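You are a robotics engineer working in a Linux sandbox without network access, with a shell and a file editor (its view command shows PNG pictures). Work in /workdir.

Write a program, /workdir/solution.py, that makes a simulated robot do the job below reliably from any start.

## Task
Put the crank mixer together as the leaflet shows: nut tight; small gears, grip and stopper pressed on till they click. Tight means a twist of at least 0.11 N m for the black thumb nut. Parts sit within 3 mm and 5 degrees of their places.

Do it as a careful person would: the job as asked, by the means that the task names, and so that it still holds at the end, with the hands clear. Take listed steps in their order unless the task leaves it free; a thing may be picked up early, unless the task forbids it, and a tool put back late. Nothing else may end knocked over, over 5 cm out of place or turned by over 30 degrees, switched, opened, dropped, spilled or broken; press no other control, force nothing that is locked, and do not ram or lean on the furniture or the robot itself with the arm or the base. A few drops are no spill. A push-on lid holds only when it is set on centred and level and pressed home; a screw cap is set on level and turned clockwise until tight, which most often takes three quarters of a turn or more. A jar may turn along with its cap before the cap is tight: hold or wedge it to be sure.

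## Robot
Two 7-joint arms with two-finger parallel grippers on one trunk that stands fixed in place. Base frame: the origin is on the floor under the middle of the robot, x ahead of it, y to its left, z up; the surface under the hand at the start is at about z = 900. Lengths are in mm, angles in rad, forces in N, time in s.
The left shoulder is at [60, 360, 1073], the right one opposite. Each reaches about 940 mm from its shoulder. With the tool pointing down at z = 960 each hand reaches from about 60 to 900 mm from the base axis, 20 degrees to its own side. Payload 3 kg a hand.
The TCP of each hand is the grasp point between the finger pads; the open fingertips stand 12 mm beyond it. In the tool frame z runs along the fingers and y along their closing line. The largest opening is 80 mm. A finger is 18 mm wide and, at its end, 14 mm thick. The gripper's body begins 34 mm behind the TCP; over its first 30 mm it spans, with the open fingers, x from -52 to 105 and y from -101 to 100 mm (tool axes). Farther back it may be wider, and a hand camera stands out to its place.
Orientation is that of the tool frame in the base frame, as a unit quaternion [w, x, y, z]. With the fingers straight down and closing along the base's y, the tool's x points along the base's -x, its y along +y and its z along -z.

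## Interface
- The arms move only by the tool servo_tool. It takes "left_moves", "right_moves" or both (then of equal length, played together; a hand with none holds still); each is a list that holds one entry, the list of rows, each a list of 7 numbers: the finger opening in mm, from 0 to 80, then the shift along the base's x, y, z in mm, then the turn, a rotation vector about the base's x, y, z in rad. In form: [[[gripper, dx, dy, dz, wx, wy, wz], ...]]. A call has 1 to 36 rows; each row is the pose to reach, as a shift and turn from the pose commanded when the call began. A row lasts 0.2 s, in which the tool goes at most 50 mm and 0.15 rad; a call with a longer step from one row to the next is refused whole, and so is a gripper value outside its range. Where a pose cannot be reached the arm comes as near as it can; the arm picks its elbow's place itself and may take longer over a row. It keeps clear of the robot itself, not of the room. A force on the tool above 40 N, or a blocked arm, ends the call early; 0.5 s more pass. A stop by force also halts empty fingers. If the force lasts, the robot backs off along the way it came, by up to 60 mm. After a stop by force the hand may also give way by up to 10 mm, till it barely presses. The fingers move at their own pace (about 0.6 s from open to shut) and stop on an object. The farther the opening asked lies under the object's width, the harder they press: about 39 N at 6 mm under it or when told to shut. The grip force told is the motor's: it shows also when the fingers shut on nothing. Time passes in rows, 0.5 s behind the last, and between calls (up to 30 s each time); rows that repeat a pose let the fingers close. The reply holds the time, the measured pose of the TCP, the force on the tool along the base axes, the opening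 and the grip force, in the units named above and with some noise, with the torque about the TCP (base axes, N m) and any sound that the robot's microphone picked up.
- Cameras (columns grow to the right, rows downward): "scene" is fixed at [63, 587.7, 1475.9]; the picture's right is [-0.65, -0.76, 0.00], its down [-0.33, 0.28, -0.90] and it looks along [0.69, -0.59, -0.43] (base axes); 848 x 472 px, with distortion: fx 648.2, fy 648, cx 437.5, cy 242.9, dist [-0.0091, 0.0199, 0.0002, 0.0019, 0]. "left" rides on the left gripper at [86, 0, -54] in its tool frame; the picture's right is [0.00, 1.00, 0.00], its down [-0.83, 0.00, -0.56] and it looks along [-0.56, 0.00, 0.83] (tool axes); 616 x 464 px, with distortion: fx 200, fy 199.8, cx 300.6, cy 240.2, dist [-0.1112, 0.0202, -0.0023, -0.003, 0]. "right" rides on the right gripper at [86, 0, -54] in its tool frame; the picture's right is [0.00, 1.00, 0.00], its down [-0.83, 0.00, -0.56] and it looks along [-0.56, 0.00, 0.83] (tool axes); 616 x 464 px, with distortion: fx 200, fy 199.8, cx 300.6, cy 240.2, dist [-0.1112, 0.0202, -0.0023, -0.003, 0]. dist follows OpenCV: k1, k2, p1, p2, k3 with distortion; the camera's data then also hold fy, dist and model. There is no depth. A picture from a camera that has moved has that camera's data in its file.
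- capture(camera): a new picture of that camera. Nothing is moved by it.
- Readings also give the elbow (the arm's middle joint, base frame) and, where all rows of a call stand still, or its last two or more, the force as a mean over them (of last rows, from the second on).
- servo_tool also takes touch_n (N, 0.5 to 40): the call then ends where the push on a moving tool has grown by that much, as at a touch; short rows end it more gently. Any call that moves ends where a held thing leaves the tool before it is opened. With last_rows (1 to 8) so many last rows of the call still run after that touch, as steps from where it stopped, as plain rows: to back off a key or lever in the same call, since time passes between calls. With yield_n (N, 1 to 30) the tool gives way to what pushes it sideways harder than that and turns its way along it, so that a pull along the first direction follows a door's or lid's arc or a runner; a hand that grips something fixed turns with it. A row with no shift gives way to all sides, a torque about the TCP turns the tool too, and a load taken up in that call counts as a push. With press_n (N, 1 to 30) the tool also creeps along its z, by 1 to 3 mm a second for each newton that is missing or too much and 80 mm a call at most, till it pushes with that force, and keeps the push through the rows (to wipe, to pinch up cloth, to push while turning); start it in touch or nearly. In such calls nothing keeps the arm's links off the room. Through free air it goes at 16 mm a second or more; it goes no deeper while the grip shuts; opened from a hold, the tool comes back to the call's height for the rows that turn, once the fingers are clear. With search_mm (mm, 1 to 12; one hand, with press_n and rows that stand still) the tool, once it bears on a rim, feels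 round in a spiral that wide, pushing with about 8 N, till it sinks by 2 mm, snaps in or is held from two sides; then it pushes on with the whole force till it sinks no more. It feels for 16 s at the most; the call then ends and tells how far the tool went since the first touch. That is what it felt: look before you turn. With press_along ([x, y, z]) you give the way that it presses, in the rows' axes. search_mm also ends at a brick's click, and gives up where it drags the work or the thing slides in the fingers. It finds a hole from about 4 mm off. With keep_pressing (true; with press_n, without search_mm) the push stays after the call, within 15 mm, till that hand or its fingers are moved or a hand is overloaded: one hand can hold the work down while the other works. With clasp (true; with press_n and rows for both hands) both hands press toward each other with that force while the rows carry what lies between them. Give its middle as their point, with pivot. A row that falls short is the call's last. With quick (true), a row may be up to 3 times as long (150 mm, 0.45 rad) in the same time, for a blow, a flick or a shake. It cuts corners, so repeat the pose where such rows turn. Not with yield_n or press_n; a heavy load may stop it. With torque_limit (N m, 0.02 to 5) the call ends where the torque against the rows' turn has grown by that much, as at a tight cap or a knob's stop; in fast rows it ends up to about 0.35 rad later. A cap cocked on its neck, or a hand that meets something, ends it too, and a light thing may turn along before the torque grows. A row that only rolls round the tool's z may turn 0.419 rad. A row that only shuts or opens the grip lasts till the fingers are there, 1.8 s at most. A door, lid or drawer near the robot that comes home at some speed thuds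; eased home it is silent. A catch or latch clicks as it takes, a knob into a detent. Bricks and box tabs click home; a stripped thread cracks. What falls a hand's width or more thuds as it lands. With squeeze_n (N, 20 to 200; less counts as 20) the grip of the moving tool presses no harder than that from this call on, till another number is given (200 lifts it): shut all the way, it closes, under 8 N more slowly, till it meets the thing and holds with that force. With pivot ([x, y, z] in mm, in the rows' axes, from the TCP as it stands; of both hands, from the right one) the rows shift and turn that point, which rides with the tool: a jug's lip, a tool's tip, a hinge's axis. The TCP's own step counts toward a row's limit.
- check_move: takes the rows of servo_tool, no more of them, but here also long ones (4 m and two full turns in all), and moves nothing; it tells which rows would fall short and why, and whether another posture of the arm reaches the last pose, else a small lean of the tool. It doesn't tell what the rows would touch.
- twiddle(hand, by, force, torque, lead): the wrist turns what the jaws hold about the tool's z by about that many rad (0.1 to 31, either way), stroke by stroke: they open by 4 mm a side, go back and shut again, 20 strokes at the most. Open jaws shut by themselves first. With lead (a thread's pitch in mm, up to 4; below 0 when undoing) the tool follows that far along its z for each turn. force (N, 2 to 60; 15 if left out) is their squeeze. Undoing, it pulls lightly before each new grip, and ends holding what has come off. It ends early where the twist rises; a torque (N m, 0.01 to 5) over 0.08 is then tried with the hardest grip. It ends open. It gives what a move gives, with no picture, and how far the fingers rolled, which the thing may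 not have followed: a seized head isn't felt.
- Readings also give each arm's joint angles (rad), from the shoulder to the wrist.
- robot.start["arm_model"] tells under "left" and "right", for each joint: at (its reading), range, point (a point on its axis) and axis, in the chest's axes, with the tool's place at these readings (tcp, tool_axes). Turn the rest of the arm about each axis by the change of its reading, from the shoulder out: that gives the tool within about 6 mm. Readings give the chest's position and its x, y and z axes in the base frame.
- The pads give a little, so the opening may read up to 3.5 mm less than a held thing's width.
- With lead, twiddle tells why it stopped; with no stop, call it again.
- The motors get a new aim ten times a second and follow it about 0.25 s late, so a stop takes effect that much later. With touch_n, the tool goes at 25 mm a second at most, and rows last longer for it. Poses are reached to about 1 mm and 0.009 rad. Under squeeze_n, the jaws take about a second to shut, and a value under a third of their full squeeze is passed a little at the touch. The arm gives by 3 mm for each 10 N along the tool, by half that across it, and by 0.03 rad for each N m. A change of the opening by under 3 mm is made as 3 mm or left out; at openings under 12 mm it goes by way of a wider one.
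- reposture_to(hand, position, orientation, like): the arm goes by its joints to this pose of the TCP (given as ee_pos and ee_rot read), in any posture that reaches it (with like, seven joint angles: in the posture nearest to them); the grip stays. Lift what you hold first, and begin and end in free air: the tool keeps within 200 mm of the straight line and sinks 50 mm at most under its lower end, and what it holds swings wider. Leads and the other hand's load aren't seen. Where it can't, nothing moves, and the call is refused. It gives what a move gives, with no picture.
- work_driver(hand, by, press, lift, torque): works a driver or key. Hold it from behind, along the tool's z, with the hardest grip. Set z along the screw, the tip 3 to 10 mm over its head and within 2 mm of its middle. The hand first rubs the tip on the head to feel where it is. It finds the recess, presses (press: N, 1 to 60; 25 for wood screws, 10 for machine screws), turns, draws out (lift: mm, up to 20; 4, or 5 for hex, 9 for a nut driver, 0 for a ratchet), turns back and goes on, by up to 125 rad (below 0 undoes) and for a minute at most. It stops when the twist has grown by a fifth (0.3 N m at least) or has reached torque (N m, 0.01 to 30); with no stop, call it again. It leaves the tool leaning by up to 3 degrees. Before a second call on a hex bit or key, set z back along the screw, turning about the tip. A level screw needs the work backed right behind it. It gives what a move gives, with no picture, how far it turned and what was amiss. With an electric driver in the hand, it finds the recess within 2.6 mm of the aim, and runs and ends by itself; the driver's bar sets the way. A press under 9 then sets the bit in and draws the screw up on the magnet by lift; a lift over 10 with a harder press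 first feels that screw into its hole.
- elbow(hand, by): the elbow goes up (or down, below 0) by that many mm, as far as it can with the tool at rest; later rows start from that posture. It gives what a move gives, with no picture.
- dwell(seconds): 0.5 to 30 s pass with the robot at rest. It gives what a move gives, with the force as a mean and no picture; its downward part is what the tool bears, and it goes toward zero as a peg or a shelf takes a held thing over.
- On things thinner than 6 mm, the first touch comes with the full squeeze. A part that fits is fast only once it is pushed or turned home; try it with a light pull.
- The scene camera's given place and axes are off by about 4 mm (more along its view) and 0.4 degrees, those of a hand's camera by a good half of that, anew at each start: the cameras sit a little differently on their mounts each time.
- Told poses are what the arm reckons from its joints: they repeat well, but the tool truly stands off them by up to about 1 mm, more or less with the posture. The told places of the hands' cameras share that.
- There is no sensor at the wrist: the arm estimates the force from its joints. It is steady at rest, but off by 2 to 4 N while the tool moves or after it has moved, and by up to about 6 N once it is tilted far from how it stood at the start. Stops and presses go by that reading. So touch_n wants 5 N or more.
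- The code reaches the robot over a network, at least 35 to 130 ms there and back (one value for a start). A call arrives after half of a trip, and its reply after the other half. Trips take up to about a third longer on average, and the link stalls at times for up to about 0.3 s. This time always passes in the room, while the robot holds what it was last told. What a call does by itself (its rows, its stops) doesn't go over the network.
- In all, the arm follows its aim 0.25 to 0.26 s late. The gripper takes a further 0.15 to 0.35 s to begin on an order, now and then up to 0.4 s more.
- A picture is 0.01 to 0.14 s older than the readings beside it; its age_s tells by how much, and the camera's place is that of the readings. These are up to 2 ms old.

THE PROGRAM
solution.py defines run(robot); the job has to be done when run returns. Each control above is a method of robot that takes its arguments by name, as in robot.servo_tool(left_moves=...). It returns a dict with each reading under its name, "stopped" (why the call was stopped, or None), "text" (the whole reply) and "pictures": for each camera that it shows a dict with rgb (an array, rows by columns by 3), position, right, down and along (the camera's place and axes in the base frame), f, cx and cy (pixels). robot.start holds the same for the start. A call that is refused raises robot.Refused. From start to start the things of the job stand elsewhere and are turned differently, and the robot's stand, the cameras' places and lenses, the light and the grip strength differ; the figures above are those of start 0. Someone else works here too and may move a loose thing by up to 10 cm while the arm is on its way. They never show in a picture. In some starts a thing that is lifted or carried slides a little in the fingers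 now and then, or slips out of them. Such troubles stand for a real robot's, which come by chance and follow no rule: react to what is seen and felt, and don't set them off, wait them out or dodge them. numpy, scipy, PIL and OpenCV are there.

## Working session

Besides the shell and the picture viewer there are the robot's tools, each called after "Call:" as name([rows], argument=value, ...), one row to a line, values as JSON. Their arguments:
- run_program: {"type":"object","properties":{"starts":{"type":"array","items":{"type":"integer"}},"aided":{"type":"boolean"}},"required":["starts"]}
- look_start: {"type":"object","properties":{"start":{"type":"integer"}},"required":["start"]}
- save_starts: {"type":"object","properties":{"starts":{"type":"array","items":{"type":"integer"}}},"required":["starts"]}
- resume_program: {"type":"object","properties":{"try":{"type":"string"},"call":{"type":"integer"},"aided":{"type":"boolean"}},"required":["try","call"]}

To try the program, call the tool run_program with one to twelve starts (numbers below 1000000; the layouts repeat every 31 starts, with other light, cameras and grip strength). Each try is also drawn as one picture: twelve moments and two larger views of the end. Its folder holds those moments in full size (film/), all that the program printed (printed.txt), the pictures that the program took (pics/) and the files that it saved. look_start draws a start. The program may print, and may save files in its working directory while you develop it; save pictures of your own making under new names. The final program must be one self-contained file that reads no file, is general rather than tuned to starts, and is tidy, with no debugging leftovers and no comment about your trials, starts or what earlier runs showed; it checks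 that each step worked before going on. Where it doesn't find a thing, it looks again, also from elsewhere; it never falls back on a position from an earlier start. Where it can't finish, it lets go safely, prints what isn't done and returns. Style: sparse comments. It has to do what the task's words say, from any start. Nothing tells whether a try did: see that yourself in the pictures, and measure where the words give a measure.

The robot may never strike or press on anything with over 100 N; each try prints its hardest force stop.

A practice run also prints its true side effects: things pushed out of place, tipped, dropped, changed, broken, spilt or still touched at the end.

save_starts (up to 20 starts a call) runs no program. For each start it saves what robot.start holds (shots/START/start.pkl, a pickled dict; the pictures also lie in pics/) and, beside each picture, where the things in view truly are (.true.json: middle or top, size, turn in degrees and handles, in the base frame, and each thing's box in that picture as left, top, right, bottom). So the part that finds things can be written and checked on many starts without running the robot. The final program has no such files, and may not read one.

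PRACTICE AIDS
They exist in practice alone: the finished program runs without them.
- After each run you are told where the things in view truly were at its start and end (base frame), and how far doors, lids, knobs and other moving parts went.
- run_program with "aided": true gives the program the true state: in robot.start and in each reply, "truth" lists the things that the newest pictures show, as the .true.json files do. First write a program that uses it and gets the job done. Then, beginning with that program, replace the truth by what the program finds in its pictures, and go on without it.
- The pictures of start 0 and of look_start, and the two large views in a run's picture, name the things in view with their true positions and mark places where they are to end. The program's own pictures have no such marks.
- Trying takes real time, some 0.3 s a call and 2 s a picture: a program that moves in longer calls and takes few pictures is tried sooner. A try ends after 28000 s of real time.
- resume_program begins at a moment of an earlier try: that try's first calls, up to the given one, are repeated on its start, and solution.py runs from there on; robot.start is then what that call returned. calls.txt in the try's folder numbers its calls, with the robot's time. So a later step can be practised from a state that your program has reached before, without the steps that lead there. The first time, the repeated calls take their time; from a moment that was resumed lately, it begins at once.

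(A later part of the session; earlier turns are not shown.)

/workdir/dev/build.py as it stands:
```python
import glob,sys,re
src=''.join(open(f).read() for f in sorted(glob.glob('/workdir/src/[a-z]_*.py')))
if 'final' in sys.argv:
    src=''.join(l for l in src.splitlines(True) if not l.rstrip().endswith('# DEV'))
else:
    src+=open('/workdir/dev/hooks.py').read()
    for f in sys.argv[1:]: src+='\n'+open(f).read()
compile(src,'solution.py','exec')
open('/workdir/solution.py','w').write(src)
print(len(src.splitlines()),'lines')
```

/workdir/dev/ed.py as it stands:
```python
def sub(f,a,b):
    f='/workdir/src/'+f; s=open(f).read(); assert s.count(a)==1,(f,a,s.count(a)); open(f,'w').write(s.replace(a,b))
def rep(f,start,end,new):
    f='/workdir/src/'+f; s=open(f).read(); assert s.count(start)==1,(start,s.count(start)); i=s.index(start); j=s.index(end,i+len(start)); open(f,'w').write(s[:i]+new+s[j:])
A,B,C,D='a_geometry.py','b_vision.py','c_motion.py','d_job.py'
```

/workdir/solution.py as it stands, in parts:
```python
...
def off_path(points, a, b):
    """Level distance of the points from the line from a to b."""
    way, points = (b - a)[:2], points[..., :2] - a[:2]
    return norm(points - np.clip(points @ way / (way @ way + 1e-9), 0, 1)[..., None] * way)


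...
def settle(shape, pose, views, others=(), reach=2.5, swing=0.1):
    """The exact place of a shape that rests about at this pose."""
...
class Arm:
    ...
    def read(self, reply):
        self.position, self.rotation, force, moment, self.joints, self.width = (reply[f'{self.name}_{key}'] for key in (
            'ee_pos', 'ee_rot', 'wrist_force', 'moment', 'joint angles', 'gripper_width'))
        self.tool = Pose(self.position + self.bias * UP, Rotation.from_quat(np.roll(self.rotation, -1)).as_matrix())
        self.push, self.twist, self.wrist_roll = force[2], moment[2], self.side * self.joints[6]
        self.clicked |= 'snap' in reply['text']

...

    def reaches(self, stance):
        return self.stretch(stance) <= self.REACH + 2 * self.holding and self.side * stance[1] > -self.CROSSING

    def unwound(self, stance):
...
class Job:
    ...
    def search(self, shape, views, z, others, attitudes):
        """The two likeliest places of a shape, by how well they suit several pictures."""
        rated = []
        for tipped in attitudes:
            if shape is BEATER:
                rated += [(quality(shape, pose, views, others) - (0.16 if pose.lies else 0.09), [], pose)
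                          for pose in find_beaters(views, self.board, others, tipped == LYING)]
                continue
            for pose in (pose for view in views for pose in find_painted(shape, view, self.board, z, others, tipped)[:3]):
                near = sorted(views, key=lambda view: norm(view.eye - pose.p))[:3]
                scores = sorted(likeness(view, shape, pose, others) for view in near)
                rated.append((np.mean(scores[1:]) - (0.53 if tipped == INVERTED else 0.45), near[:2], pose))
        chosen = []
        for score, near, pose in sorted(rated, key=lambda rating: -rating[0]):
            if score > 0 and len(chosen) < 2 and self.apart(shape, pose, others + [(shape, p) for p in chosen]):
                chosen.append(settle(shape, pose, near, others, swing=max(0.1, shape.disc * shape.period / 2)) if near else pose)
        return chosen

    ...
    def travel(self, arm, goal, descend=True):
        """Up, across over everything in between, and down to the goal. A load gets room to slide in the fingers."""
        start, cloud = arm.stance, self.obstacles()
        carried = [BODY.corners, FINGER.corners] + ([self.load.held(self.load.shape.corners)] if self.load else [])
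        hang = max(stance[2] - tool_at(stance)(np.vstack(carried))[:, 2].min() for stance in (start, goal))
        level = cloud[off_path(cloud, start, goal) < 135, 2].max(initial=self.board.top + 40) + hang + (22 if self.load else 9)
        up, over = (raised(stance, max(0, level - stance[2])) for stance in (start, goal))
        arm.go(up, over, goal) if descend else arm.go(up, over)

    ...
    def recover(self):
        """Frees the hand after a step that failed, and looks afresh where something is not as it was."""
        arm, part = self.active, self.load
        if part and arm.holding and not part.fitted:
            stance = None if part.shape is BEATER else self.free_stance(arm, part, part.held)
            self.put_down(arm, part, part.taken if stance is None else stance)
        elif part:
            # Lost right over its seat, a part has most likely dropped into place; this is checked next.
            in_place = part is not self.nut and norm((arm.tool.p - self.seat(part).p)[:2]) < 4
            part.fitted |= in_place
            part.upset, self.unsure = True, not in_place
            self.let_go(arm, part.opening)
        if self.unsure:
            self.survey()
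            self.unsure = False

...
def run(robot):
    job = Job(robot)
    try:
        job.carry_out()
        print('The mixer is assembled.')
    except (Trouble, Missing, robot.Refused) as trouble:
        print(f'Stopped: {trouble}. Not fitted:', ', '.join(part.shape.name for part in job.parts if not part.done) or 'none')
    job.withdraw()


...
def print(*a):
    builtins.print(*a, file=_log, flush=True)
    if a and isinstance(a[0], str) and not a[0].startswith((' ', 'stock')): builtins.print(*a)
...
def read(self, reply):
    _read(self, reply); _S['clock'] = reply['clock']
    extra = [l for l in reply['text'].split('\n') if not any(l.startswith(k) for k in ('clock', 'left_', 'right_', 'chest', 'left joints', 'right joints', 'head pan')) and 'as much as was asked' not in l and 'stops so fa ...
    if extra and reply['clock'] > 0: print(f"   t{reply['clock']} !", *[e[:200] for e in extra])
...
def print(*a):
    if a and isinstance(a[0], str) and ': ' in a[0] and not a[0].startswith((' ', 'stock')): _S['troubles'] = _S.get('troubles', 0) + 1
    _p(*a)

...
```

Call:
run_program(starts=[136,139], aided=true)

```text
start 136: the program ran to its end; ended at 588 s after 342 calls; force stops 0; side effects: none; picture: runs/033_start136/film.png
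truly, at the start (base frame, mm): mixer jar middle [710.0, -10.0, 1010.0], turned -90.0 degrees; wire beater middle [835.0, 115.0, 1013.0], turned -90.0 degrees; wire beater middle [750.0, 115.0, 1013.0], turned -90.0 degrees; geared lid middle [780.0, 265.0, 991.0], turned -90.0 degrees; large yellow gear middle [640.0, 150.0, 979.0], turned -90.0 degrees; gear cover middle [805.0, -170.0, 973.0], turned -90.0 degrees; white crank middle [665.0, -169.0, 976.0], turned -90.0 degrees; small red gear middle [640.0, 305.0, 970.0], turned -90.0 degrees; small red gear middle [640.0, 240.0, 970.0], turned -90.0 degrees; black thumb nut middle [665.0, -280.0, 972.0], turned -90.0 degrees; red crank grip middle [805.0, -280.0, 980.0], turned -90.0 degrees; teal stopper middle [735.0, -345.0, 974.0], turned -90.0 degrees; pastry board middle [735.0, -10.0, 942.0], turned -90.0 degrees
truly, at the end (base frame, mm): mixer jar middle [690.0, -1.0, 1010.0], turned -92.0 degrees; wire beater middle [691.0, 26.0, 1023.0], turned 177.0 degrees; wire beater middle [690.0, -28.0, 1023.0], turned -93.0 degrees; geared lid middle [691.0, -2.0, 1076.0], turned -93.0 degrees; large yellow gear middle [691.0, -1.0, 1076.0], turned -92.0 degrees; gear cover middle [691.0, -2.0, 1070.0], turned -92.0 degrees; white crank middle [690.0, -25.0, 1091.0], turned -92.0 degrees; small red gear middle [692.0, 26.0, 1068.0], turned -97.0 degrees; small red gear middle [690.0, -28.0, 1068.0], turned -91.0 degrees; black thumb nut middle [691.0, -2.0, 1100.0], turned -94.0 degrees; red crank grip middle [689.0, -53.0, 1103.0], turned -92.0 degrees; teal stopper middle [646.0, 0.0, 1065.0], turned -89.0 degrees; kitchen scale tare button middle [714.0, 415.0, 919.0], slid to -0.0 (shut 0.0, open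 2.0); silicone spatula middle [640.0, 670.0, 906.0], turned -90.0 degrees; kitchen scale middle [800.0, 470.0, 909.0], turned -90.0 degrees
truly, parts that move: kitchen scale tare button slides from 0 (shut) to 2 (open) mm: -0 at the start, -0 to -0 on the way, -0 at the end; dial turns from 0 (shut) to 355 (open) degrees: 0 at the start, 0 to 0 on the way, 0 at the end
beater: it slipped out of the fingers (dev)
small gear: it slipped out of the fingers (dev)
large gear: it slipped out of the fingers (dev)
grip: it slipped out of the fingers (dev)
The mixer is assembled.

start 139: the program ran to its end; ended at 525 s after 325 calls; force stops 0; side effects: none; picture: runs/033_start139/film.png
truly, at the start (base frame, mm): mixer jar middle [660.0, 40.0, 1010.0], turned -90.0 degrees; wire beater middle [785.0, 165.0, 1013.0], turned -90.0 degrees; wire beater middle [700.0, 165.0, 1013.0], turned -90.0 degrees; geared lid middle [730.0, 315.0, 991.0], turned -90.0 degrees; large yellow gear middle [590.0, 200.0, 979.0], turned -90.0 degrees; gear cover middle [755.0, -120.0, 973.0], turned -90.0 degrees; white crank middle [615.0, -119.0, 976.0], turned -90.0 degrees; small red gear middle [590.0, 355.0, 970.0], turned -90.0 degrees; small red gear middle [590.0, 290.0, 970.0], turned -90.0 degrees; black thumb nut middle [615.0, -230.0, 972.0], turned -90.0 degrees; red crank grip middle [755.0, -230.0, 980.0], turned -90.0 degrees; teal stopper middle [685.0, -295.0, 974.0], turned -90.0 degrees; pastry board middle [685.0, 40.0, 942.0], turned -90.0 degrees
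truly, at the end (base frame, mm): mixer jar middle [660.0, 40.0, 1010.0], turned -91.0 degrees; wire beater middle [661.0, 67.0, 1023.0], turned -92.0 degrees; wire beater middle [660.0, 13.0, 1023.0], turned -92.0 degrees; geared lid middle [659.0, 39.0, 1076.0], turned -91.0 degrees; large yellow gear middle [659.0, 39.0, 1076.0], turned -92.0 degrees; gear cover middle [659.0, 40.0, 1070.0], turned -91.0 degrees; white crank middle [659.0, 15.0, 1091.0], turned -91.0 degrees; small red gear middle [660.0, 67.0, 1068.0], turned -93.0 degrees; small red gear middle [659.0, 12.0, 1068.0], turned -92.0 degrees; black thumb nut middle [659.0, 39.0, 1100.0], turned -91.0 degrees; red crank grip middle [658.0, -13.0, 1103.0], turned -91.0 degrees; teal stopper middle [614.0, 40.0, 1065.0], turned -94.0 degrees; kitchen scale tare button middle [664.0, 465.0, 919.0], slid to -0.0 (shut 0.0, open 2.0); kitchen scale middle [750.0, 520.0, 909.0], turned -90.0 degrees; silicone spatula middle [590.0, 720.0, 906.0], turned -90.0 degrees
truly, parts that move: kitchen scale tare button slides from 0 (shut) to 2 (open) mm: -0 at the start, -0 to -0 on the way, -0 at the end; dial turns from 0 (shut) to 355 (open) degrees: 0 at the start, 0 to 0 on the way, 0 at the end
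lid: it slipped out of the fingers (dev)
small gear: it slipped out of the fingers (dev)
cover: it slipped out of the fingers (dev)
crank: it slipped out of the fingers (dev)
stopper: it has been moved
stopper: it slipped out of the fingers (dev)
The mixer is assembled.
```

```bash
cd /workdir; python3 - <<'E'
exec(open('dev/ed.py').read())
sub(D,'''            part.upset, self.unsure = True, not in_place
''','''            part.upset = True
            self.unsure |= not in_place
''')
sub(C,'''    def reaches(self, stance):
''','''    def reaches(self, stance):
        """A hand that already holds its part may stretch a little further than was planned."""
''')
E
python3 dev/build.py final; grep -nE 'DEV|trace\(|note\(|note_|pickle|open\(|truth|start [0-9]|run [0-9]' solution.py; grep -n '#' solution.py | cut -c1-170; awk 'length>125' solution.py | cut -c1-60; python3 -m pyflakes solution.py 2>&1 | head; python3 - <<'E'
import ast,re
src=open('/workdir/solution.py').read()
t=ast.parse(src)
names=[n.name for n in ast.walk(t) if isinstance(n,(ast.FunctionDef,ast.ClassDef))]+[x.id for n in t.body if isinstance(n,ast.Assign) for x in ast.walk(n.targets[0]) if isinstance(x,ast.Name)]
print('unused:',[n for n in names if len(re.findall(r'\b'+n+r'\b',src))<2])
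attrs=set(re.findall(r'self\.(\w+)',src)); print('attrs once:',[a for a in attrs if len(re.findall(r'\.'+a+r'\b',src))<2 and a not in names])
E
diff <(cat src_027/*.py | grep -v '# DEV$') solution.py | grep -c '^[<>]'
```

```text
1621 lines
28:# ---------------------------------------------------------------- geometry
216:# The parts' own dimensions, each with its foot at z = 0 and turned as in the finished mixer.
276:# ---------------------------------------------------------------- vision
278:WOOD = np.array([0.22, -0.32, 5.05])  # log red/green, log blue/green, log brightness
364:    hue = b + 1.5 * a  # glare doesn't change it for wood
581:# ---------------------------------------------------------------- motion
584:GIVE = 0.65  # mm that the arm yields for each newton
622:    CROSSING = 215.0  # beyond this it would come near the other, parked hand
697:        # Rows count from the commanded pose, which is not told: it is tracked as a running mean of the readings.
777:# ---------------------------------------------------------------- the job
780:LEAN_OVER = -0.72  # the steepest tilt in which the fingers still reach the board
782:SPAN = 738  # how far from its shoulder a hand works over the mixer
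783:BETWEEN = np.array([0.635, -0.635, np.pi + 0.635, np.pi - 0.635])  # headings that fit between the lid's post and rails
784:LID_PLAY = np.radians(6)  # how far the beaters let the lid turn on the jar
833:        self.base = None  # the jar's foot, turned as the lid once that is on
834:        self.lid_turn = self.crank_turn = 0.0  # of the lid on the jar, and of the crank on the lid
835:        self.jar_yaw = 0.0  # as it stood before the nut was turned
840:    # ------------------------------------------------------------ what stands where
872:    # ------------------------------------------------------------ looking
1029:            steep = (view.eye - before.p)[2] > 0.87 * norm(view.eye - before.p)  # from above, both ends look alike
1074:    # ------------------------------------------------------------ planning
1169:    # ------------------------------------------------------------ moving
1220:        # The fingers centre the part, and square it if it has flat sides.
1573:            # Lost right over its seat, a part has most likely dropped into place; this is checked next.
                chosen.append(settle(shape, pose, near, othe
        level = cloud[off_path(cloud, start, goal) < 135, 2]
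        print(f'Stopped: {trouble}. Not fitted:', ', '.join(
python3.13: No module named pyflakes
unused: ['run', '__call__', '__matmul__']
attrs once: ['CROSSING']
174
```

```bash
cd /workdir; python3 - <<'E'
exec(open('dev/ed.py').read())
sub(D,'''                chosen.append(settle(shape, pose, near, others, swing=max(0.1, shape.disc * shape.period / 2)) if near else pose)
''','''                swing = max(0.1, shape.disc * shape.period / 2)
                chosen.append(settle(shape, pose, near, others, swing=swing) if near else pose)
''')
sub(D,'''        level = cloud[off_path(cloud, start, goal) < 135, 2].max(initial=self.board.top + 40) + hang + (22 if self.load else 9)
''','''        highest = cloud[off_path(cloud, start, goal) < 135, 2].max(initial=self.board.top + 40)
        level = highest + hang + (22 if self.load else 9)
''')
sub(D,'''        print(f'Stopped: {trouble}. Not fitted:', ', '.join(part.shape.name for part in job.parts if not part.done) or 'none')
''','''        left = ', '.join(part.shape.name for part in job.parts if not part.done)
        print(f'Stopped: {trouble}. Not fitted: {left or "none"}')
''')
E
python3 dev/build.py final; cp solution.py dev/solution_034.py; rm -rf src_034; cp -r src src_034; sed -n '/    def recover/,$p' solution.py
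```

```text
1624 lines
    def recover(self):
        """Frees the hand after a step that failed, and looks afresh where something is not as it was."""
        arm, part = self.active, self.load
        if part and arm.holding and not part.fitted:
            stance = None if part.shape is BEATER else self.free_stance(arm, part, part.held)
            self.put_down(arm, part, part.taken if stance is None else stance)
        elif part:
            # Lost right over its seat, a part has most likely dropped into place; this is checked next.
            in_place = part is not self.nut and norm((arm.tool.p - self.seat(part).p)[:2]) < 4
            part.fitted |= in_place
            part.upset = True
            self.unsure |= not in_place
            self.let_go(arm, part.opening)
        if self.unsure:
            self.survey()
            self.unsure = False

    def persist(self, name, tries, step, *arguments):
        for _ in range(tries):
            try:
                self.recover()
                return step(*arguments)
            except Trouble as trouble:
                print(f'{name}: {trouble}')
                self.unsure |= isinstance(trouble, Lost)
        raise Trouble(f'gave up on the {name}')

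    def carry_out(self):
        self.prepare()
        for part in self.parts:
            self.persist(part.shape.name, 8, self.assemble, part)
            if part in (self.nut, self.parts[-1]):
                self.persist('alignment', 3, self.square_up)

    def withdraw(self):
        """Sets down whatever is still held, and takes the hand away."""
        arm = self.active
        try:
            if self.load:
                if arm.holding:
                    arm.go(raised(arm.stance, self.board.top - arm.stance[2]), touch_n=7)
                self.let_go(arm, self.load.opening)
            if arm:
                self.park(arm)
        except Trouble as trouble:
            print(f'The hand is not clear: {trouble}')


def run(robot):
    job = Job(robot)
    try:
        job.carry_out()
        print('The mixer is assembled.')
    except (Trouble, Missing, robot.Refused) as trouble:
        left = ', '.join(part.shape.name for part in job.parts if not part.done)
        print(f'Stopped: {trouble}. Not fitted: {left or "none"}')
    job.withdraw()
```

Call:
run_program(starts=[148,149,150,151,152,153,154,155,156,157,158,159])

```text
start 148: the program ran to its end; ended at 593 s after 346 calls; force stops 0; side effects: none; picture: runs/034_start148/film.png
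truly, at the start (base frame, mm): mixer jar middle [710.0, 40.0, 1010.0], turned -90.0 degrees; wire beater middle [835.0, 165.0, 1013.0], turned -90.0 degrees; wire beater middle [750.0, 165.0, 1013.0], turned -90.0 degrees; geared lid middle [780.0, 315.0, 991.0], turned -90.0 degrees; large yellow gear middle [640.0, 200.0, 979.0], turned -90.0 degrees; gear cover middle [805.0, -120.0, 973.0], turned -90.0 degrees; white crank middle [665.0, -119.0, 976.0], turned -90.0 degrees; small red gear middle [640.0, 355.0, 970.0], turned -90.0 degrees; small red gear middle [640.0, 290.0, 970.0], turned -90.0 degrees; black thumb nut middle [665.0, -230.0, 972.0], turned -90.0 degrees; red crank grip middle [805.0, -230.0, 980.0], turned -90.0 degrees; teal stopper middle [735.0, -295.0, 974.0], turned -90.0 degrees; pastry board middle [735.0, 40.0, 942.0], turned -90.0 degrees; kitchen scale tare button middle [714.0, 465.0, 919.0], slid to -0.0 (shut 0.0, open 2.0)
truly, at the end (base frame, mm): mixer jar middle [682.0, 38.0, 1010.0], turned -92.0 degrees; wire beater middle [683.0, 65.0, 1022.0], turned -92.0 degrees; wire beater middle [682.0, 11.0, 1022.0], turned -94.0 degrees; geared lid middle [682.0, 38.0, 1076.0], turned -93.0 degrees; large yellow gear middle [682.0, 39.0, 1076.0], turned -102.0 degrees; gear cover middle [682.0, 39.0, 1070.0], turned -92.0 degrees; white crank middle [681.0, 15.0, 1091.0], turned -92.0 degrees; small red gear middle [683.0, 65.0, 1068.0], turned -92.0 degrees; small red gear middle [682.0, 11.0, 1068.0], turned -92.0 degrees; black thumb nut middle [682.0, 38.0, 1100.0], turned -92.0 degrees; red crank grip middle [680.0, -14.0, 1103.0], turned -92.0 degrees; teal stopper middle [637.0, 40.0, 1065.0], turned -90.0 degrees
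truly, parts that move: kitchen scale tare button slides from 0 (shut) to 2 (open) mm: -0 at the start, -0 to -0 on the way, -0 at the end; dial turns from 0 (shut) to 355 (open) degrees: 0 at the start, 0 to 0 on the way, 0 at the end
large gear: the fingers did not close on it
The mixer is assembled.

start 149: the program ran to its end; ended at 577 s after 334 calls; force stops 0; side effects: none; picture: runs/034_start149/film.png
truly, at the start (base frame, mm): mixer jar middle [660.0, 40.0, 1010.0], turned -90.0 degrees; wire beater middle [785.0, 165.0, 1013.0], turned -90.0 degrees; wire beater middle [700.0, 165.0, 1013.0], turned -90.0 degrees; geared lid middle [730.0, 315.0, 991.0], turned -90.0 degrees; large yellow gear middle [590.0, 200.0, 979.0], turned -90.0 degrees; gear cover middle [755.0, -120.0, 973.0], turned -90.0 degrees; white crank middle [615.0, -119.0, 976.0], turned -90.0 degrees; small red gear middle [590.0, 355.0, 970.0], turned -90.0 degrees; small red gear middle [590.0, 290.0, 970.0], turned -90.0 degrees; black thumb nut middle [615.0, -230.0, 972.0], turned -90.0 degrees; red crank grip middle [755.0, -230.0, 980.0], turned -90.0 degrees; teal stopper middle [685.0, -295.0, 974.0], turned -90.0 degrees; pastry board middle [685.0, 40.0, 942.0], turned -90.0 degrees
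truly, at the end (base frame, mm): mixer jar middle [660.0, 39.0, 1010.0], turned -91.0 degrees; wire beater middle [660.0, 66.0, 1022.0], turned -92.0 degrees; wire beater middle [660.0, 12.0, 1022.0], turned -93.0 degrees; geared lid middle [660.0, 39.0, 1076.0], turned -91.0 degrees; gear cover middle [660.0, 38.0, 1070.0], turned -90.0 degrees; white crank middle [659.0, 14.0, 1091.0], turned -92.0 degrees; black thumb nut middle [660.0, 39.0, 1100.0], turned -90.0 degrees; red crank grip middle [658.0, -14.0, 1103.0], turned -90.0 degrees; teal stopper middle [615.0, 40.0, 1065.0], turned -89.0 degrees; kitchen scale middle [750.0, 520.0, 909.0], turned -90.0 degrees; silicone spatula middle [590.0, 720.0, 906.0], turned -90.0 degrees
truly, parts that move: kitchen scale tare button slides from 0 (shut) to 2 (open) mm: -0 at the start, -0 to -0 on the way, -0 at the end; dial turns from 0 (shut) to 355 (open) degrees: 0 at the start, 0 to 0 on the way, 0 at the end
crank: it has been moved
The mixer is assembled.

start 150: the program ran to its end; ended at 619 s after 364 calls; force stops 0; side effects: none; picture: runs/034_start150/film.png
truly, at the start (base frame, mm): mixer jar middle [710.0, 40.0, 1010.0], turned -90.0 degrees; wire beater middle [835.0, 165.0, 1013.0], turned -90.0 degrees; wire beater middle [750.0, 165.0, 1013.0], turned -90.0 degrees; geared lid middle [780.0, 315.0, 991.0], turned -90.0 degrees; large yellow gear middle [640.0, 200.0, 979.0], turned -90.0 degrees; gear cover middle [805.0, -120.0, 973.0], turned -90.0 degrees; white crank middle [665.0, -119.0, 976.0], turned -90.0 degrees; small red gear middle [640.0, 355.0, 970.0], turned -90.0 degrees; small red gear middle [640.0, 290.0, 970.0], turned -90.0 degrees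; black thumb nut middle [665.0, -230.0, 972.0], turned -90.0 degrees; red crank grip middle [805.0, -230.0, 980.0], turned -90.0 degrees; teal stopper middle [735.0, -295.0, 974.0], turned -90.0 degrees; pastry board middle [735.0, 40.0, 942.0], turned -90.0 degrees
truly, at the end (base frame, mm): mixer jar middle [682.0, 36.0, 1010.0], turned -89.0 degrees; wire beater middle [681.0, 63.0, 1022.0], turned -89.0 degrees; wire beater middle [683.0, 9.0, 1022.0], turned -90.0 degrees; geared lid middle [682.0, 36.0, 1076.0], turned -88.0 degrees; gear cover middle [683.0, 37.0, 1070.0], turned -88.0 degrees; white crank middle [683.0, 12.0, 1091.0], turned -88.0 degrees; black thumb nut middle [682.0, 36.0, 1100.0], turned -88.0 degrees; red crank grip middle [684.0, -16.0, 1103.0], turned -92.0 degrees; teal stopper middle [637.0, 34.0, 1065.0], turned -88.0 degrees
truly, parts that move: kitchen scale tare button slides from 0 (shut) to 2 (open) mm: -0 at the start, -0 to -0 on the way, -0 at the end; dial turns from 0 (shut) to 355 (open) degrees: 0 at the start, 0 to 0 on the way, 0 at the end
The mixer is assembled.

start 151: the program ran to its end; ended at 594 s after 342 calls; force stops 0; side effects: none; picture: runs/034_start151/film.png
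truly, at the start (base frame, mm): mixer jar middle [660.0, 40.0, 1010.0], turned -90.0 degrees; wire beater middle [785.0, 165.0, 1013.0], turned -90.0 degrees; wire beater middle [700.0, 165.0, 1013.0], turned -90.0 degrees; geared lid middle [730.0, 315.0, 991.0], turned -90.0 degrees; large yellow gear middle [590.0, 200.0, 979.0], turned -90.0 degrees; gear cover middle [755.0, -120.0, 973.0], turned -90.0 degrees; white crank middle [615.0, -119.0, 976.0], turned -90.0 degrees; small red gear middle [590.0, 355.0, 970.0], turned -90.0 degrees; small red gear middle [590.0, 290.0, 970.0], turned -90.0 degrees; black thumb nut middle [615.0, -230.0, 972.0], turned -90.0 degrees; red crank grip middle [755.0, -230.0, 980.0], turned -90.0 degrees; teal stopper middle [685.0, -295.0, 974.0], turned -90.0 degrees; pastry board middle [685.0, 40.0, 942.0], turned -90.0 degrees; kitchen scale tare button middle [664.0, 465.0, 919.0], slid to -0.0 (shut 0.0, open 2.0); dial middle [890.0, 350.0, 948.0], turned to 0.0 degrees (shut 0.0, open 355.0)
truly, at the end (base frame, mm): mixer jar middle [661.0, 38.0, 1010.0], turned -93.0 degrees; wire beater middle [662.0, 65.0, 1022.0], turned -93.0 degrees; wire beater middle [659.0, 12.0, 1023.0], turned -95.0 degrees; geared lid middle [660.0, 38.0, 1076.0], turned -93.0 degrees; large yellow gear middle [660.0, 38.0, 1076.0], turned -93.0 degrees; gear cover middle [660.0, 38.0, 1070.0], turned -92.0 degrees; white crank middle [659.0, 13.0, 1091.0], turned -93.0 degrees; small red gear middle [662.0, 65.0, 1068.0], turned -111.0 degrees; small red gear middle [659.0, 11.0, 1068.0], turned -93.0 degrees; black thumb nut middle [660.0, 38.0, 1100.0], turned -74.0 degrees; red crank grip middle [657.0, -15.0, 1103.0], turned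 -91.0 degrees; teal stopper middle [615.0, 40.0, 1065.0], turned -73.0 degrees; kitchen scale tare button middle [664.0, 465.0, 919.0], slid to -0.0 (shut 0.0, open 2.0); kitchen scale middle [750.0, 520.0, 909.0], turned -90.0 degrees; silicone spatula middle [590.0, 720.0, 906.0], turned -90.0 degrees
truly, parts that move: kitchen scale tare button slides from 0 (shut) to 2 (open) mm: -0 at the start, -0 to -0 on the way, -0 at the end; dial turns from 0 (shut) to 355 (open) degrees: 0 at the start, 0 to 0 on the way, 0 at the end
small gear: it slipped out of the fingers
The mixer is assembled.

start 152: the program ran to its end; ended at 557 s after 345 calls; force stops 0; side effects: none; picture: runs/034_start152/film.png
truly, at the start (base frame, mm): mixer jar middle [660.0, 40.0, 1010.0], turned -90.0 degrees; wire beater middle [785.0, 165.0, 1013.0], turned -90.0 degrees; wire beater middle [700.0, 165.0, 1013.0], turned -90.0 degrees; geared lid middle [730.0, 315.0, 991.0], turned -90.0 degrees; large yellow gear middle [590.0, 200.0, 979.0], turned -90.0 degrees; gear cover middle [755.0, -120.0, 973.0], turned -90.0 degrees; white crank middle [615.0, -119.0, 976.0], turned -90.0 degrees; small red gear middle [590.0, 355.0, 970.0], turned -90.0 degrees; small red gear middle [590.0, 290.0, 970.0], turned -90.0 degrees; black thumb nut middle [615.0, -230.0, 972.0], turned -90.0 degrees; red crank grip middle [755.0, -230.0, 980.0], turned -90.0 degrees; teal stopper middle [685.0, -295.0, 974.0], turned -90.0 degrees; pastry board middle [685.0, 40.0, 942.0], turned -90.0 degrees; kitchen scale tare button middle [664.0, 465.0, 919.0], slid to -0.0 (shut 0.0, open 2.0); dial middle [890.0, 350.0, 948.0], turned to 0.0 degrees (shut 0.0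, open 355.0); kitchen timer middle [890.0, 350.0, 917.0], turned -90.0 degrees
truly, at the end (base frame, mm): mixer jar middle [660.0, 39.0, 1010.0], turned -91.0 degrees; wire beater middle [660.0, 66.0, 1022.0], turned -91.0 degrees; wire beater middle [660.0, 12.0, 1023.0], turned -93.0 degrees; geared lid middle [659.0, 39.0, 1076.0], turned -91.0 degrees; large yellow gear middle [659.0, 39.0, 1076.0], turned -91.0 degrees; gear cover middle [659.0, 40.0, 1070.0], turned -91.0 degrees; white crank middle [659.0, 16.0, 1091.0], turned -90.0 degrees; small red gear middle [660.0, 66.0, 1068.0], turned -92.0 degrees; small red gear middle [659.0, 12.0, 1068.0], turned -91.0 degrees; black thumb nut middle [659.0, 39.0, 1100.0], turned -104.0 degrees; red crank grip middle [659.0, -13.0, 1103.0], turned -92.0 degrees; teal stopper middle [614.0, 40.0, 1065.0], turned -65.0 degrees; kitchen scale middle [750.0, 520.0, 909.0], turned -90.0 degrees; silicone spatula middle [590.0, 720.0, 906.0], turned -90.0 degrees
truly, parts that move: kitchen scale tare button slides from 0 (shut) to 2 (open) mm: -0 at the start, -0 to -0 on the way, -0 at the end; dial turns from 0 (shut) to 355 (open) degrees: 0 at the start, 0 to 0 on the way, 0 at the end
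nut: it has slid in the fingers
The mixer is assembled.

start 153: the program ran to its end; ended at 575 s after 330 calls; force stops 0; side effects: none; picture: runs/034_start153/film.png
truly, at the start (base frame, mm): mixer jar middle [660.0, 40.0, 1010.0], turned -90.0 degrees; wire beater middle [785.0, 165.0, 1013.0], turned -90.0 degrees; wire beater middle [700.0, 165.0, 1013.0], turned -90.0 degrees; geared lid middle [730.0, 315.0, 991.0], turned -90.0 degrees; large yellow gear middle [590.0, 200.0, 979.0], turned -90.0 degrees; gear cover middle [755.0, -120.0, 973.0], turned -90.0 degrees; white crank middle [615.0, -119.0, 976.0], turned -90.0 degrees; small red gear middle [590.0, 355.0, 970.0], turned -90.0 degrees; small red gear middle [590.0, 290.0, 970.0], turned -90.0 degrees; black thumb nut middle [615.0, -230.0, 972.0], turned -90.0 degrees; red crank grip middle [755.0, -230.0, 980.0], turned -90.0 degrees; teal stopper middle [685.0, -295.0, 974.0], turned -90.0 degrees; kitchen scale tare button middle [664.0, 465.0, 919.0], slid to -0.0 (shut 0.0, open 2.0); pastry board middle [685.0, 40.0, 942.0], turned -90.0 degrees; dial middle [890.0, 350.0, 948.0], turned to 0.0 degrees (shut 0.0, open 355.0); kitchen scale middle [750.0, 520.0, 909.0], turned -90.0 degrees
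truly, at the end (base frame, mm): mixer jar middle [660.0, 40.0, 1010.0], turned -91.0 degrees; wire beater middle [660.0, 67.0, 1022.0], turned -91.0 degrees; wire beater middle [660.0, 13.0, 1022.0], turned -92.0 degrees; geared lid middle [660.0, 40.0, 1076.0], turned -91.0 degrees; large yellow gear middle [660.0, 40.0, 1076.0], turned -90.0 degrees; gear cover middle [660.0, 40.0, 1070.0], turned -90.0 degrees; white crank middle [660.0, 15.0, 1091.0], turned -90.0 degrees; small red gear middle [660.0, 67.0, 1068.0], turned -91.0 degrees; small red gear middle [660.0, 13.0, 1068.0], turned -92.0 degrees; black thumb nut middle [660.0, 40.0, 1100.0], turned -90.0 degrees; red crank grip middle [659.0, -13.0, 1103.0], turned -93.0 degrees; teal stopper middle [615.0, 41.0, 1065.0], turned -90.0 degrees; kitchen scale tare button middle [664.0, 465.0, 919.0], slid to -0.0 (shut 0.0, open 2.0); kitchen scale middle [750.0, 520.0, 909.0], turned -90.0 degrees; silicone spatula middle [590.0, 720.0, 906.0], turned -90.0 degrees
truly, parts that move: kitchen scale tare button slides from 0 (shut) to 2 (open) mm: -0 at the start, -0 to -0 on the way, -0 at the end; dial turns from 0 (shut) to 355 (open) degrees: 0 at the start, 0 to 0 on the way, 0 at the end
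The mixer is assembled.

start 154: the program ran to its end; ended at 550 s after 332 calls; force stops 0; side effects: none; picture: runs/034_start154/film.png
truly, at the start (base frame, mm): mixer jar middle [660.0, 40.0, 1010.0], turned -90.0 degrees; wire beater middle [785.0, 165.0, 1013.0], turned -90.0 degrees; wire beater middle [700.0, 165.0, 1013.0], turned -90.0 degrees; geared lid middle [730.0, 315.0, 991.0], turned -90.0 degrees; large yellow gear middle [590.0, 200.0, 979.0], turned -90.0 degrees; gear cover middle [755.0, -120.0, 973.0], turned -90.0 degrees; white crank middle [615.0, -119.0, 976.0], turned -90.0 degrees; small red gear middle [590.0, 355.0, 970.0], turned -90.0 degrees; small red gear middle [590.0, 290.0, 970.0], turned -90.0 degrees; black thumb nut middle [615.0, -230.0, 972.0], turned -90.0 degrees; red crank grip middle [755.0, -230.0, 980.0], turned -90.0 degrees; teal stopper middle [685.0, -295.0, 974.0], turned -90.0 degrees; kitchen scale tare button middle [664.0, 465.0, 919.0], slid to -0.0 (shut 0.0, open 2.0); pastry board middle [685.0, 40.0, 942.0], turned -90.0 degrees; dial middle [890.0, 350.0, 948.0], turned to 0.0 degrees (shut 0.0, open 355.0)
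truly, at the end (base frame, mm): mixer jar middle [662.0, 40.0, 1010.0], turned -91.0 degrees; wire beater middle [662.0, 67.0, 1023.0], turned -91.0 degrees; wire beater middle [661.0, 13.0, 1023.0], turned -93.0 degrees; geared lid middle [660.0, 40.0, 1076.0], turned -92.0 degrees; large yellow gear middle [660.0, 40.0, 1076.0], turned -90.0 degrees; gear cover middle [660.0, 41.0, 1070.0], turned -91.0 degrees; white crank middle [659.0, 16.0, 1091.0], turned -91.0 degrees; small red gear middle [662.0, 67.0, 1068.0], turned -94.0 degrees; small red gear middle [660.0, 13.0, 1068.0], turned -92.0 degrees; black thumb nut middle [660.0, 40.0, 1100.0], turned -90.0 degrees; red crank grip middle [659.0, -12.0, 1103.0], turned -93.0 degrees; teal stopper middle [615.0, 41.0, 1065.0], turned -90.0 degrees; kitchen scale tare button middle [664.0, 465.0, 919.0], slid to -0.0 (shut 0.0, open 2.0); kitchen scale middle [750.0, 520.0, 909.0], turned -90.0 degrees; silicone spatula middle [590.0, 720.0, 906.0], turned -90.0 degrees
truly, parts that move: kitchen scale tare button slides from 0 (shut) to 2 (open) mm: -0 at the start, -0 to -0 on the way, -0 at the end; dial turns from 0 (shut) to 355 (open) degrees: 0 at the start, 0 to 0 on the way, 0 at the end
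The mixer is assembled.

start 155: the program ran to its end; ended at 639 s after 361 calls; force stops 0; side effects: none; picture: runs/034_start155/film.png
truly, at the start (base frame, mm): mixer jar middle [710.0, -10.0, 1010.0], turned -90.0 degrees; wire beater middle [835.0, 115.0, 1013.0], turned -90.0 degrees; wire beater middle [750.0, 115.0, 1013.0], turned -90.0 degrees; geared lid middle [780.0, 265.0, 991.0], turned -90.0 degrees; large yellow gear middle [640.0, 150.0, 979.0], turned -90.0 degrees; gear cover middle [805.0, -170.0, 973.0], turned -90.0 degrees; white crank middle [665.0, -169.0, 976.0], turned -90.0 degrees; small red gear middle [640.0, 305.0, 970.0], turned -90.0 degrees; small red gear middle [640.0, 240.0, 970.0], turned -90.0 degrees; black thumb nut middle [665.0, -280.0, 972.0], turned -90.0 degrees; red crank grip middle [805.0, -280.0, 980.0], turned -90.0 degrees; teal stopper middle [735.0, -345.0, 974.0], turned -90.0 degrees
truly, at the end (base frame, mm): mixer jar middle [688.0, -2.0, 1010.0], turned -92.0 degrees; wire beater middle [689.0, 25.0, 1022.0], turned 177.0 degrees; geared lid middle [688.0, -2.0, 1076.0], turned -93.0 degrees; large yellow gear middle [688.0, -2.0, 1076.0], turned -92.0 degrees; gear cover middle [688.0, -3.0, 1070.0], turned -92.0 degrees; white crank middle [687.0, -27.0, 1091.0], turned -92.0 degrees; small red gear middle [689.0, 25.0, 1068.0], turned -86.0 degrees; small red gear middle [687.0, -29.0, 1068.0], turned -93.0 degrees; black thumb nut middle [688.0, -2.0, 1100.0], turned -94.0 degrees; red crank grip middle [686.0, -55.0, 1103.0], turned -93.0 degrees; teal stopper middle [643.0, 0.0, 1065.0], turned -90.0 degrees; kitchen scale tare button middle [714.0, 415.0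, 919.0], slid to -0.0 (shut 0.0, open 2.0); silicone spatula middle [640.0, 670.0, 906.0], turned -90.0 degrees; kitchen scale middle [800.0, 470.0, 909.0], turned -90.0 degrees
truly, parts that move: kitchen scale tare button slides from 0 (shut) to 2 (open) mm: -0 at the start, -0 to -0 on the way, -0 at the end; dial turns from 0 (shut) to 355 (open) degrees: 0 at the start, 0 to 0 on the way, 0 at the end
small gear: it slipped out of the fingers
The mixer is assembled.

start 156: the program ran to its end; ended at 397 s after 208 calls; force stops 0; side effects: none; picture: runs/034_start156/film.png
truly, at the start (base frame, mm): mixer jar middle [660.0, 40.0, 1010.0], turned -90.0 degrees; wire beater middle [785.0, 165.0, 1013.0], turned -90.0 degrees; wire beater middle [700.0, 165.0, 1013.0], turned -90.0 degrees; geared lid middle [730.0, 315.0, 991.0], turned -90.0 degrees; large yellow gear middle [590.0, 200.0, 979.0], turned -90.0 degrees; gear cover middle [755.0, -120.0, 973.0], turned -90.0 degrees; white crank middle [615.0, -119.0, 976.0], turned -90.0 degrees; small red gear middle [590.0, 355.0, 970.0], turned -90.0 degrees; small red gear middle [590.0, 290.0, 970.0], turned -90.0 degrees; black thumb nut middle [615.0, -230.0, 972.0], turned -90.0 degrees; red crank grip middle [755.0, -230.0, 980.0], turned -90.0 degrees; teal stopper middle [685.0, -295.0, 974.0], turned -90.0 degrees; kitchen scale tare button middle [664.0, 465.0, 919.0], slid to -0.0 (shut 0.0, open 2.0); pastry board middle [685.0, 40.0, 942.0], turned -90.0 degrees
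truly, at the end (base frame, mm): mixer jar middle [662.0, 39.0, 1010.0], turned -91.0 degrees; wire beater middle [663.0, 66.0, 1023.0], turned -90.0 degrees; wire beater middle [661.0, 12.0, 1023.0], turned -90.0 degrees; geared lid middle [663.0, 39.0, 1076.0], turned -92.0 degrees; large yellow gear middle [590.0, 200.0, 979.0], turned -90.0 degrees; gear cover middle [755.0, -120.0, 973.0], turned -90.0 degrees; white crank middle [615.0, -119.0, 976.0], turned -90.0 degrees; small red gear middle [677.0, 60.0, 1067.0], turned -121.0 degrees; small red gear middle [662.0, 12.0, 1068.0], turned -88.0 degrees; black thumb nut middle [615.0, -230.0, 972.0], turned -90.0 degrees; red crank grip middle [755.0, -230.0, 980.0], turned -90.0 degrees; teal stopper middle [685.0, -295.0, 974.0], turned -90.0 degrees; kitchen scale middle [750.0, 520.0, 909.0], turned -90.0 degrees; silicone spatula middle [590.0, 720.0, 906.0], turned -90.0 degrees
truly, parts that move: kitchen scale tare button slides from 0 (shut) to 2 (open) mm: -0 at the start, -0 to -0 on the way, -0 at the end; dial turns from 0 (shut) to 355 (open) degrees: 0 at the start, 0 to 0 on the way, 0 at the end
small gear: it slipped out of the fingers
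small gear: it did not click
small gear: it did not click
small gear: it did not click
small gear: it did not click
small gear: it did not click
small gear: it did not click
small gear: it did not click
small gear: it did not click
Stopped: gave up on the small gear. Not fitted: small gear, large gear, cover, crank, nut, grip, stopper

start 157: the program ran to its end; ended at 605 s after 344 calls; force stops 0; side effects: none; picture: runs/034_start157/film.png
truly, at the start (base frame, mm): mixer jar middle [660.0, 40.0, 1010.0], turned -90.0 degrees; wire beater middle [785.0, 165.0, 1013.0], turned -90.0 degrees; wire beater middle [700.0, 165.0, 1013.0], turned -90.0 degrees; geared lid middle [730.0, 315.0, 991.0], turned -90.0 degrees; large yellow gear middle [590.0, 200.0, 979.0], turned -90.0 degrees; gear cover middle [755.0, -120.0, 973.0], turned -90.0 degrees; white crank middle [615.0, -119.0, 976.0], turned -90.0 degrees; small red gear middle [590.0, 355.0, 970.0], turned -90.0 degrees; small red gear middle [590.0, 290.0, 970.0], turned -90.0 degrees; black thumb nut middle [615.0, -230.0, 972.0], turned -90.0 degrees; red crank grip middle [755.0, -230.0, 980.0], turned -90.0 degrees; teal stopper middle [685.0, -295.0, 974.0], turned -90.0 degrees; pastry board middle [685.0, 40.0, 942.0], turned -90.0 degrees; kitchen scale tare button middle [664.0, 465.0, 919.0], slid to -0.0 (shut 0.0, open 2.0); dial middle [890.0, 350.0, 948.0], turned to 0.0 degrees (shut 0.0, open 355.0); kitchen timer middle [890.0, 350.0, 917.0], turned -90.0 degrees
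truly, at the end (base frame, mm): mixer jar middle [659.0, 40.0, 1010.0], turned -92.0 degrees; wire beater middle [660.0, 67.0, 1022.0], turned -93.0 degrees; wire beater middle [658.0, 13.0, 1023.0], turned -93.0 degrees; geared lid middle [659.0, 39.0, 1076.0], turned -92.0 degrees; large yellow gear middle [658.0, 39.0, 1076.0], turned -91.0 degrees; gear cover middle [659.0, 39.0, 1070.0], turned -91.0 degrees; white crank middle [658.0, 14.0, 1091.0], turned -91.0 degrees; small red gear middle [660.0, 67.0, 1068.0], turned -89.0 degrees; small red gear middle [658.0, 13.0, 1068.0], turned -82.0 degrees; black thumb nut middle [659.0, 39.0, 1100.0], turned -91.0 degrees; red crank grip middle [657.0, -14.0, 1103.0], turned -91.0 degrees; teal stopper middle [614.0, 41.0, 1065.0], turned -90.0 degrees; kitchen scale tare button middle [664.0, 465.0, 919.0], slid to -0.0 (shut 0.0, open 2.0); kitchen scale middle [750.0, 520.0, 909.0], turned -90.0 degrees; silicone spatula middle [590.0, 720.0, 906.0], turned -90.0 degrees
truly, parts that move: kitchen scale tare button slides from 0 (shut) to 2 (open) mm: -0 at the start, -0 to -0 on the way, -0 at the end; dial turns from 0 (shut) to 355 (open) degrees: 0 at the start, 0 to 0 on the way, 0 at the end
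lid: it slipped out of the fingers
lid: it has been moved
The mixer is assembled.

start 158: the program ran to its end; ended at 667 s after 375 calls; force stops 0; side effects: none; picture: runs/034_start158/film.png
truly, at the start (base frame, mm): mixer jar middle [660.0, 90.0, 1010.0], turned -90.0 degrees; wire beater middle [785.0, 215.0, 1013.0], turned -90.0 degrees; wire beater middle [700.0, 215.0, 1013.0], turned -90.0 degrees; geared lid middle [730.0, 365.0, 991.0], turned -90.0 degrees; large yellow gear middle [590.0, 250.0, 979.0], turned -90.0 degrees; gear cover middle [755.0, -70.0, 973.0], turned -90.0 degrees; white crank middle [615.0, -69.0, 976.0], turned -90.0 degrees; small red gear middle [590.0, 405.0, 970.0], turned -90.0 degrees; small red gear middle [590.0, 340.0, 970.0], turned -90.0 degrees; black thumb nut middle [615.0, -180.0, 972.0], turned -90.0 degrees; red crank grip middle [755.0, -180.0, 980.0], turned -90.0 degrees; teal stopper middle [685.0, -245.0, 974.0], turned -90.0 degrees; pastry board middle [685.0, 90.0, 942.0], turned -90.0 degrees
truly, at the end (base frame, mm): mixer jar middle [654.0, 75.0, 1010.0], turned -94.0 degrees; wire beater middle [656.0, 102.0, 1022.0], turned -94.0 degrees; wire beater middle [653.0, 48.0, 1022.0], turned -95.0 degrees; geared lid middle [654.0, 75.0, 1076.0], turned -93.0 degrees; gear cover middle [654.0, 76.0, 1070.0], turned -93.0 degrees; white crank middle [652.0, 51.0, 1091.0], turned -93.0 degrees; black thumb nut middle [654.0, 75.0, 1100.0], turned -114.0 degrees; red crank grip middle [650.0, 23.0, 1103.0], turned -92.0 degrees; teal stopper middle [609.0, 78.0, 1065.0], turned -89.0 degrees; kitchen scale tare button middle [664.0, 515.0, 919.0], slid to -0.0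 (shut 0.0, open 2.0); pastry board middle [685.0, 90.0, 942.0], turned -90.0 degrees; kitchen scale middle [750.0, 570.0, 909.0], turned -90.0 degrees
truly, parts that move: kitchen scale tare button slides from 0 (shut) to 2 (open) mm: -0 at the start, -0 to -0 on the way, -0 at the end; dial turns from 0 (shut) to 355 (open) degrees: 0 at the start, 0 to 0 on the way, 0 at the end
crank: it slipped out of the fingers
The mixer is assembled.

start 159: the program ran to its end; ended at 586 s after 352 calls; force stops 0; side effects: none; picture: runs/034_start159/film.png
truly, at the start (base frame, mm): mixer jar middle [660.0, 40.0, 1010.0], turned -90.0 degrees; wire beater middle [785.0, 165.0, 1013.0], turned -90.0 degrees; wire beater middle [700.0, 165.0, 1013.0], turned -90.0 degrees; geared lid middle [730.0, 315.0, 991.0], turned -90.0 degrees; large yellow gear middle [590.0, 200.0, 979.0], turned -90.0 degrees; gear cover middle [755.0, -120.0, 973.0], turned -90.0 degrees; white crank middle [615.0, -119.0, 976.0], turned -90.0 degrees; small red gear middle [590.0, 355.0, 970.0], turned -90.0 degrees; small red gear middle [590.0, 290.0, 970.0], turned -90.0 degrees; black thumb nut middle [615.0, -230.0, 972.0], turned -90.0 degrees; red crank grip middle [755.0, -230.0, 980.0], turned -90.0 degrees; teal stopper middle [685.0, -295.0, 974.0], turned -90.0 degrees
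truly, at the end (base frame, mm): mixer jar middle [660.0, 38.0, 1010.0], turned -93.0 degrees; wire beater middle [661.0, 65.0, 1023.0], turned -93.0 degrees; wire beater middle [659.0, 11.0, 1023.0], turned -94.0 degrees; geared lid middle [659.0, 39.0, 1076.0], turned -92.0 degrees; gear cover middle [660.0, 39.0, 1070.0], turned -92.0 degrees; white crank middle [658.0, 15.0, 1091.0], turned -92.0 degrees; black thumb nut middle [659.0, 39.0, 1100.0], turned -93.0 degrees; red crank grip middle [657.0, -13.0, 1103.0], turned -94.0 degrees; teal stopper middle [614.0, 40.0, 1065.0], turned -89.0 degrees; kitchen scale middle [750.0, 520.0, 909.0], turned -90.0 degrees; silicone spatula middle [590.0, 720.0, 906.0], turned -90.0 degrees
truly, parts that move: kitchen scale tare button slides from 0 (shut) to 2 (open) mm: -0 at the start, -0 to -0 on the way, -0 at the end; dial turns from 0 (shut) to 355 (open) degrees: 0 at the start, 0 to 0 on the way, 0 at the end
The mixer is assembled.
```

```bash
cd /workdir; ls; ls runs | tail -15; wc -l solution.py src/*.py; cmp solution.py dev/solution_034.py && echo same; cat runs/034_start156/printed.txt; ls runs/034_start156 runs/034_start156/film; ls runs/034_start156/pics | wc -l
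```

```text
dev
pics
runs
shots
solution.py
src
src_023
src_027
src_028
src_034
start0
tab.py
032_start144
033_start136
033_start139
034_start148
034_start149
034_start150
034_start151
034_start152
034_start153
034_start154
034_start155
034_start156
034_start157
034_start158
034_start159
  1624 solution.py
   273 src/a_geometry.py
   305 src/b_vision.py
   196 src/c_motion.py
   870 src/d_job.py
  3268 total
same
small gear: it slipped out of the fingers
small gear: it did not click
small gear: it did not click
small gear: it did not click
small gear: it did not click
small gear: it did not click
small gear: it did not click
small gear: it did not click
small gear: it did not click
Stopped: gave up on the small gear. Not fitted: small gear, large gear, cover, crank, nut, grip, stopper
runs/034_start156:
calls.txt
film
film.png
pics
printed.txt
solution.py

runs/034_start156/film:
00_0s.png
01_25s.png
02_69s.png
03_86s.png
04_107s.png
05_129s.png
06_153s.png
07_202s.png
08_239s.png
09_287s.png
10_346s.png
11_397s.png
118
```

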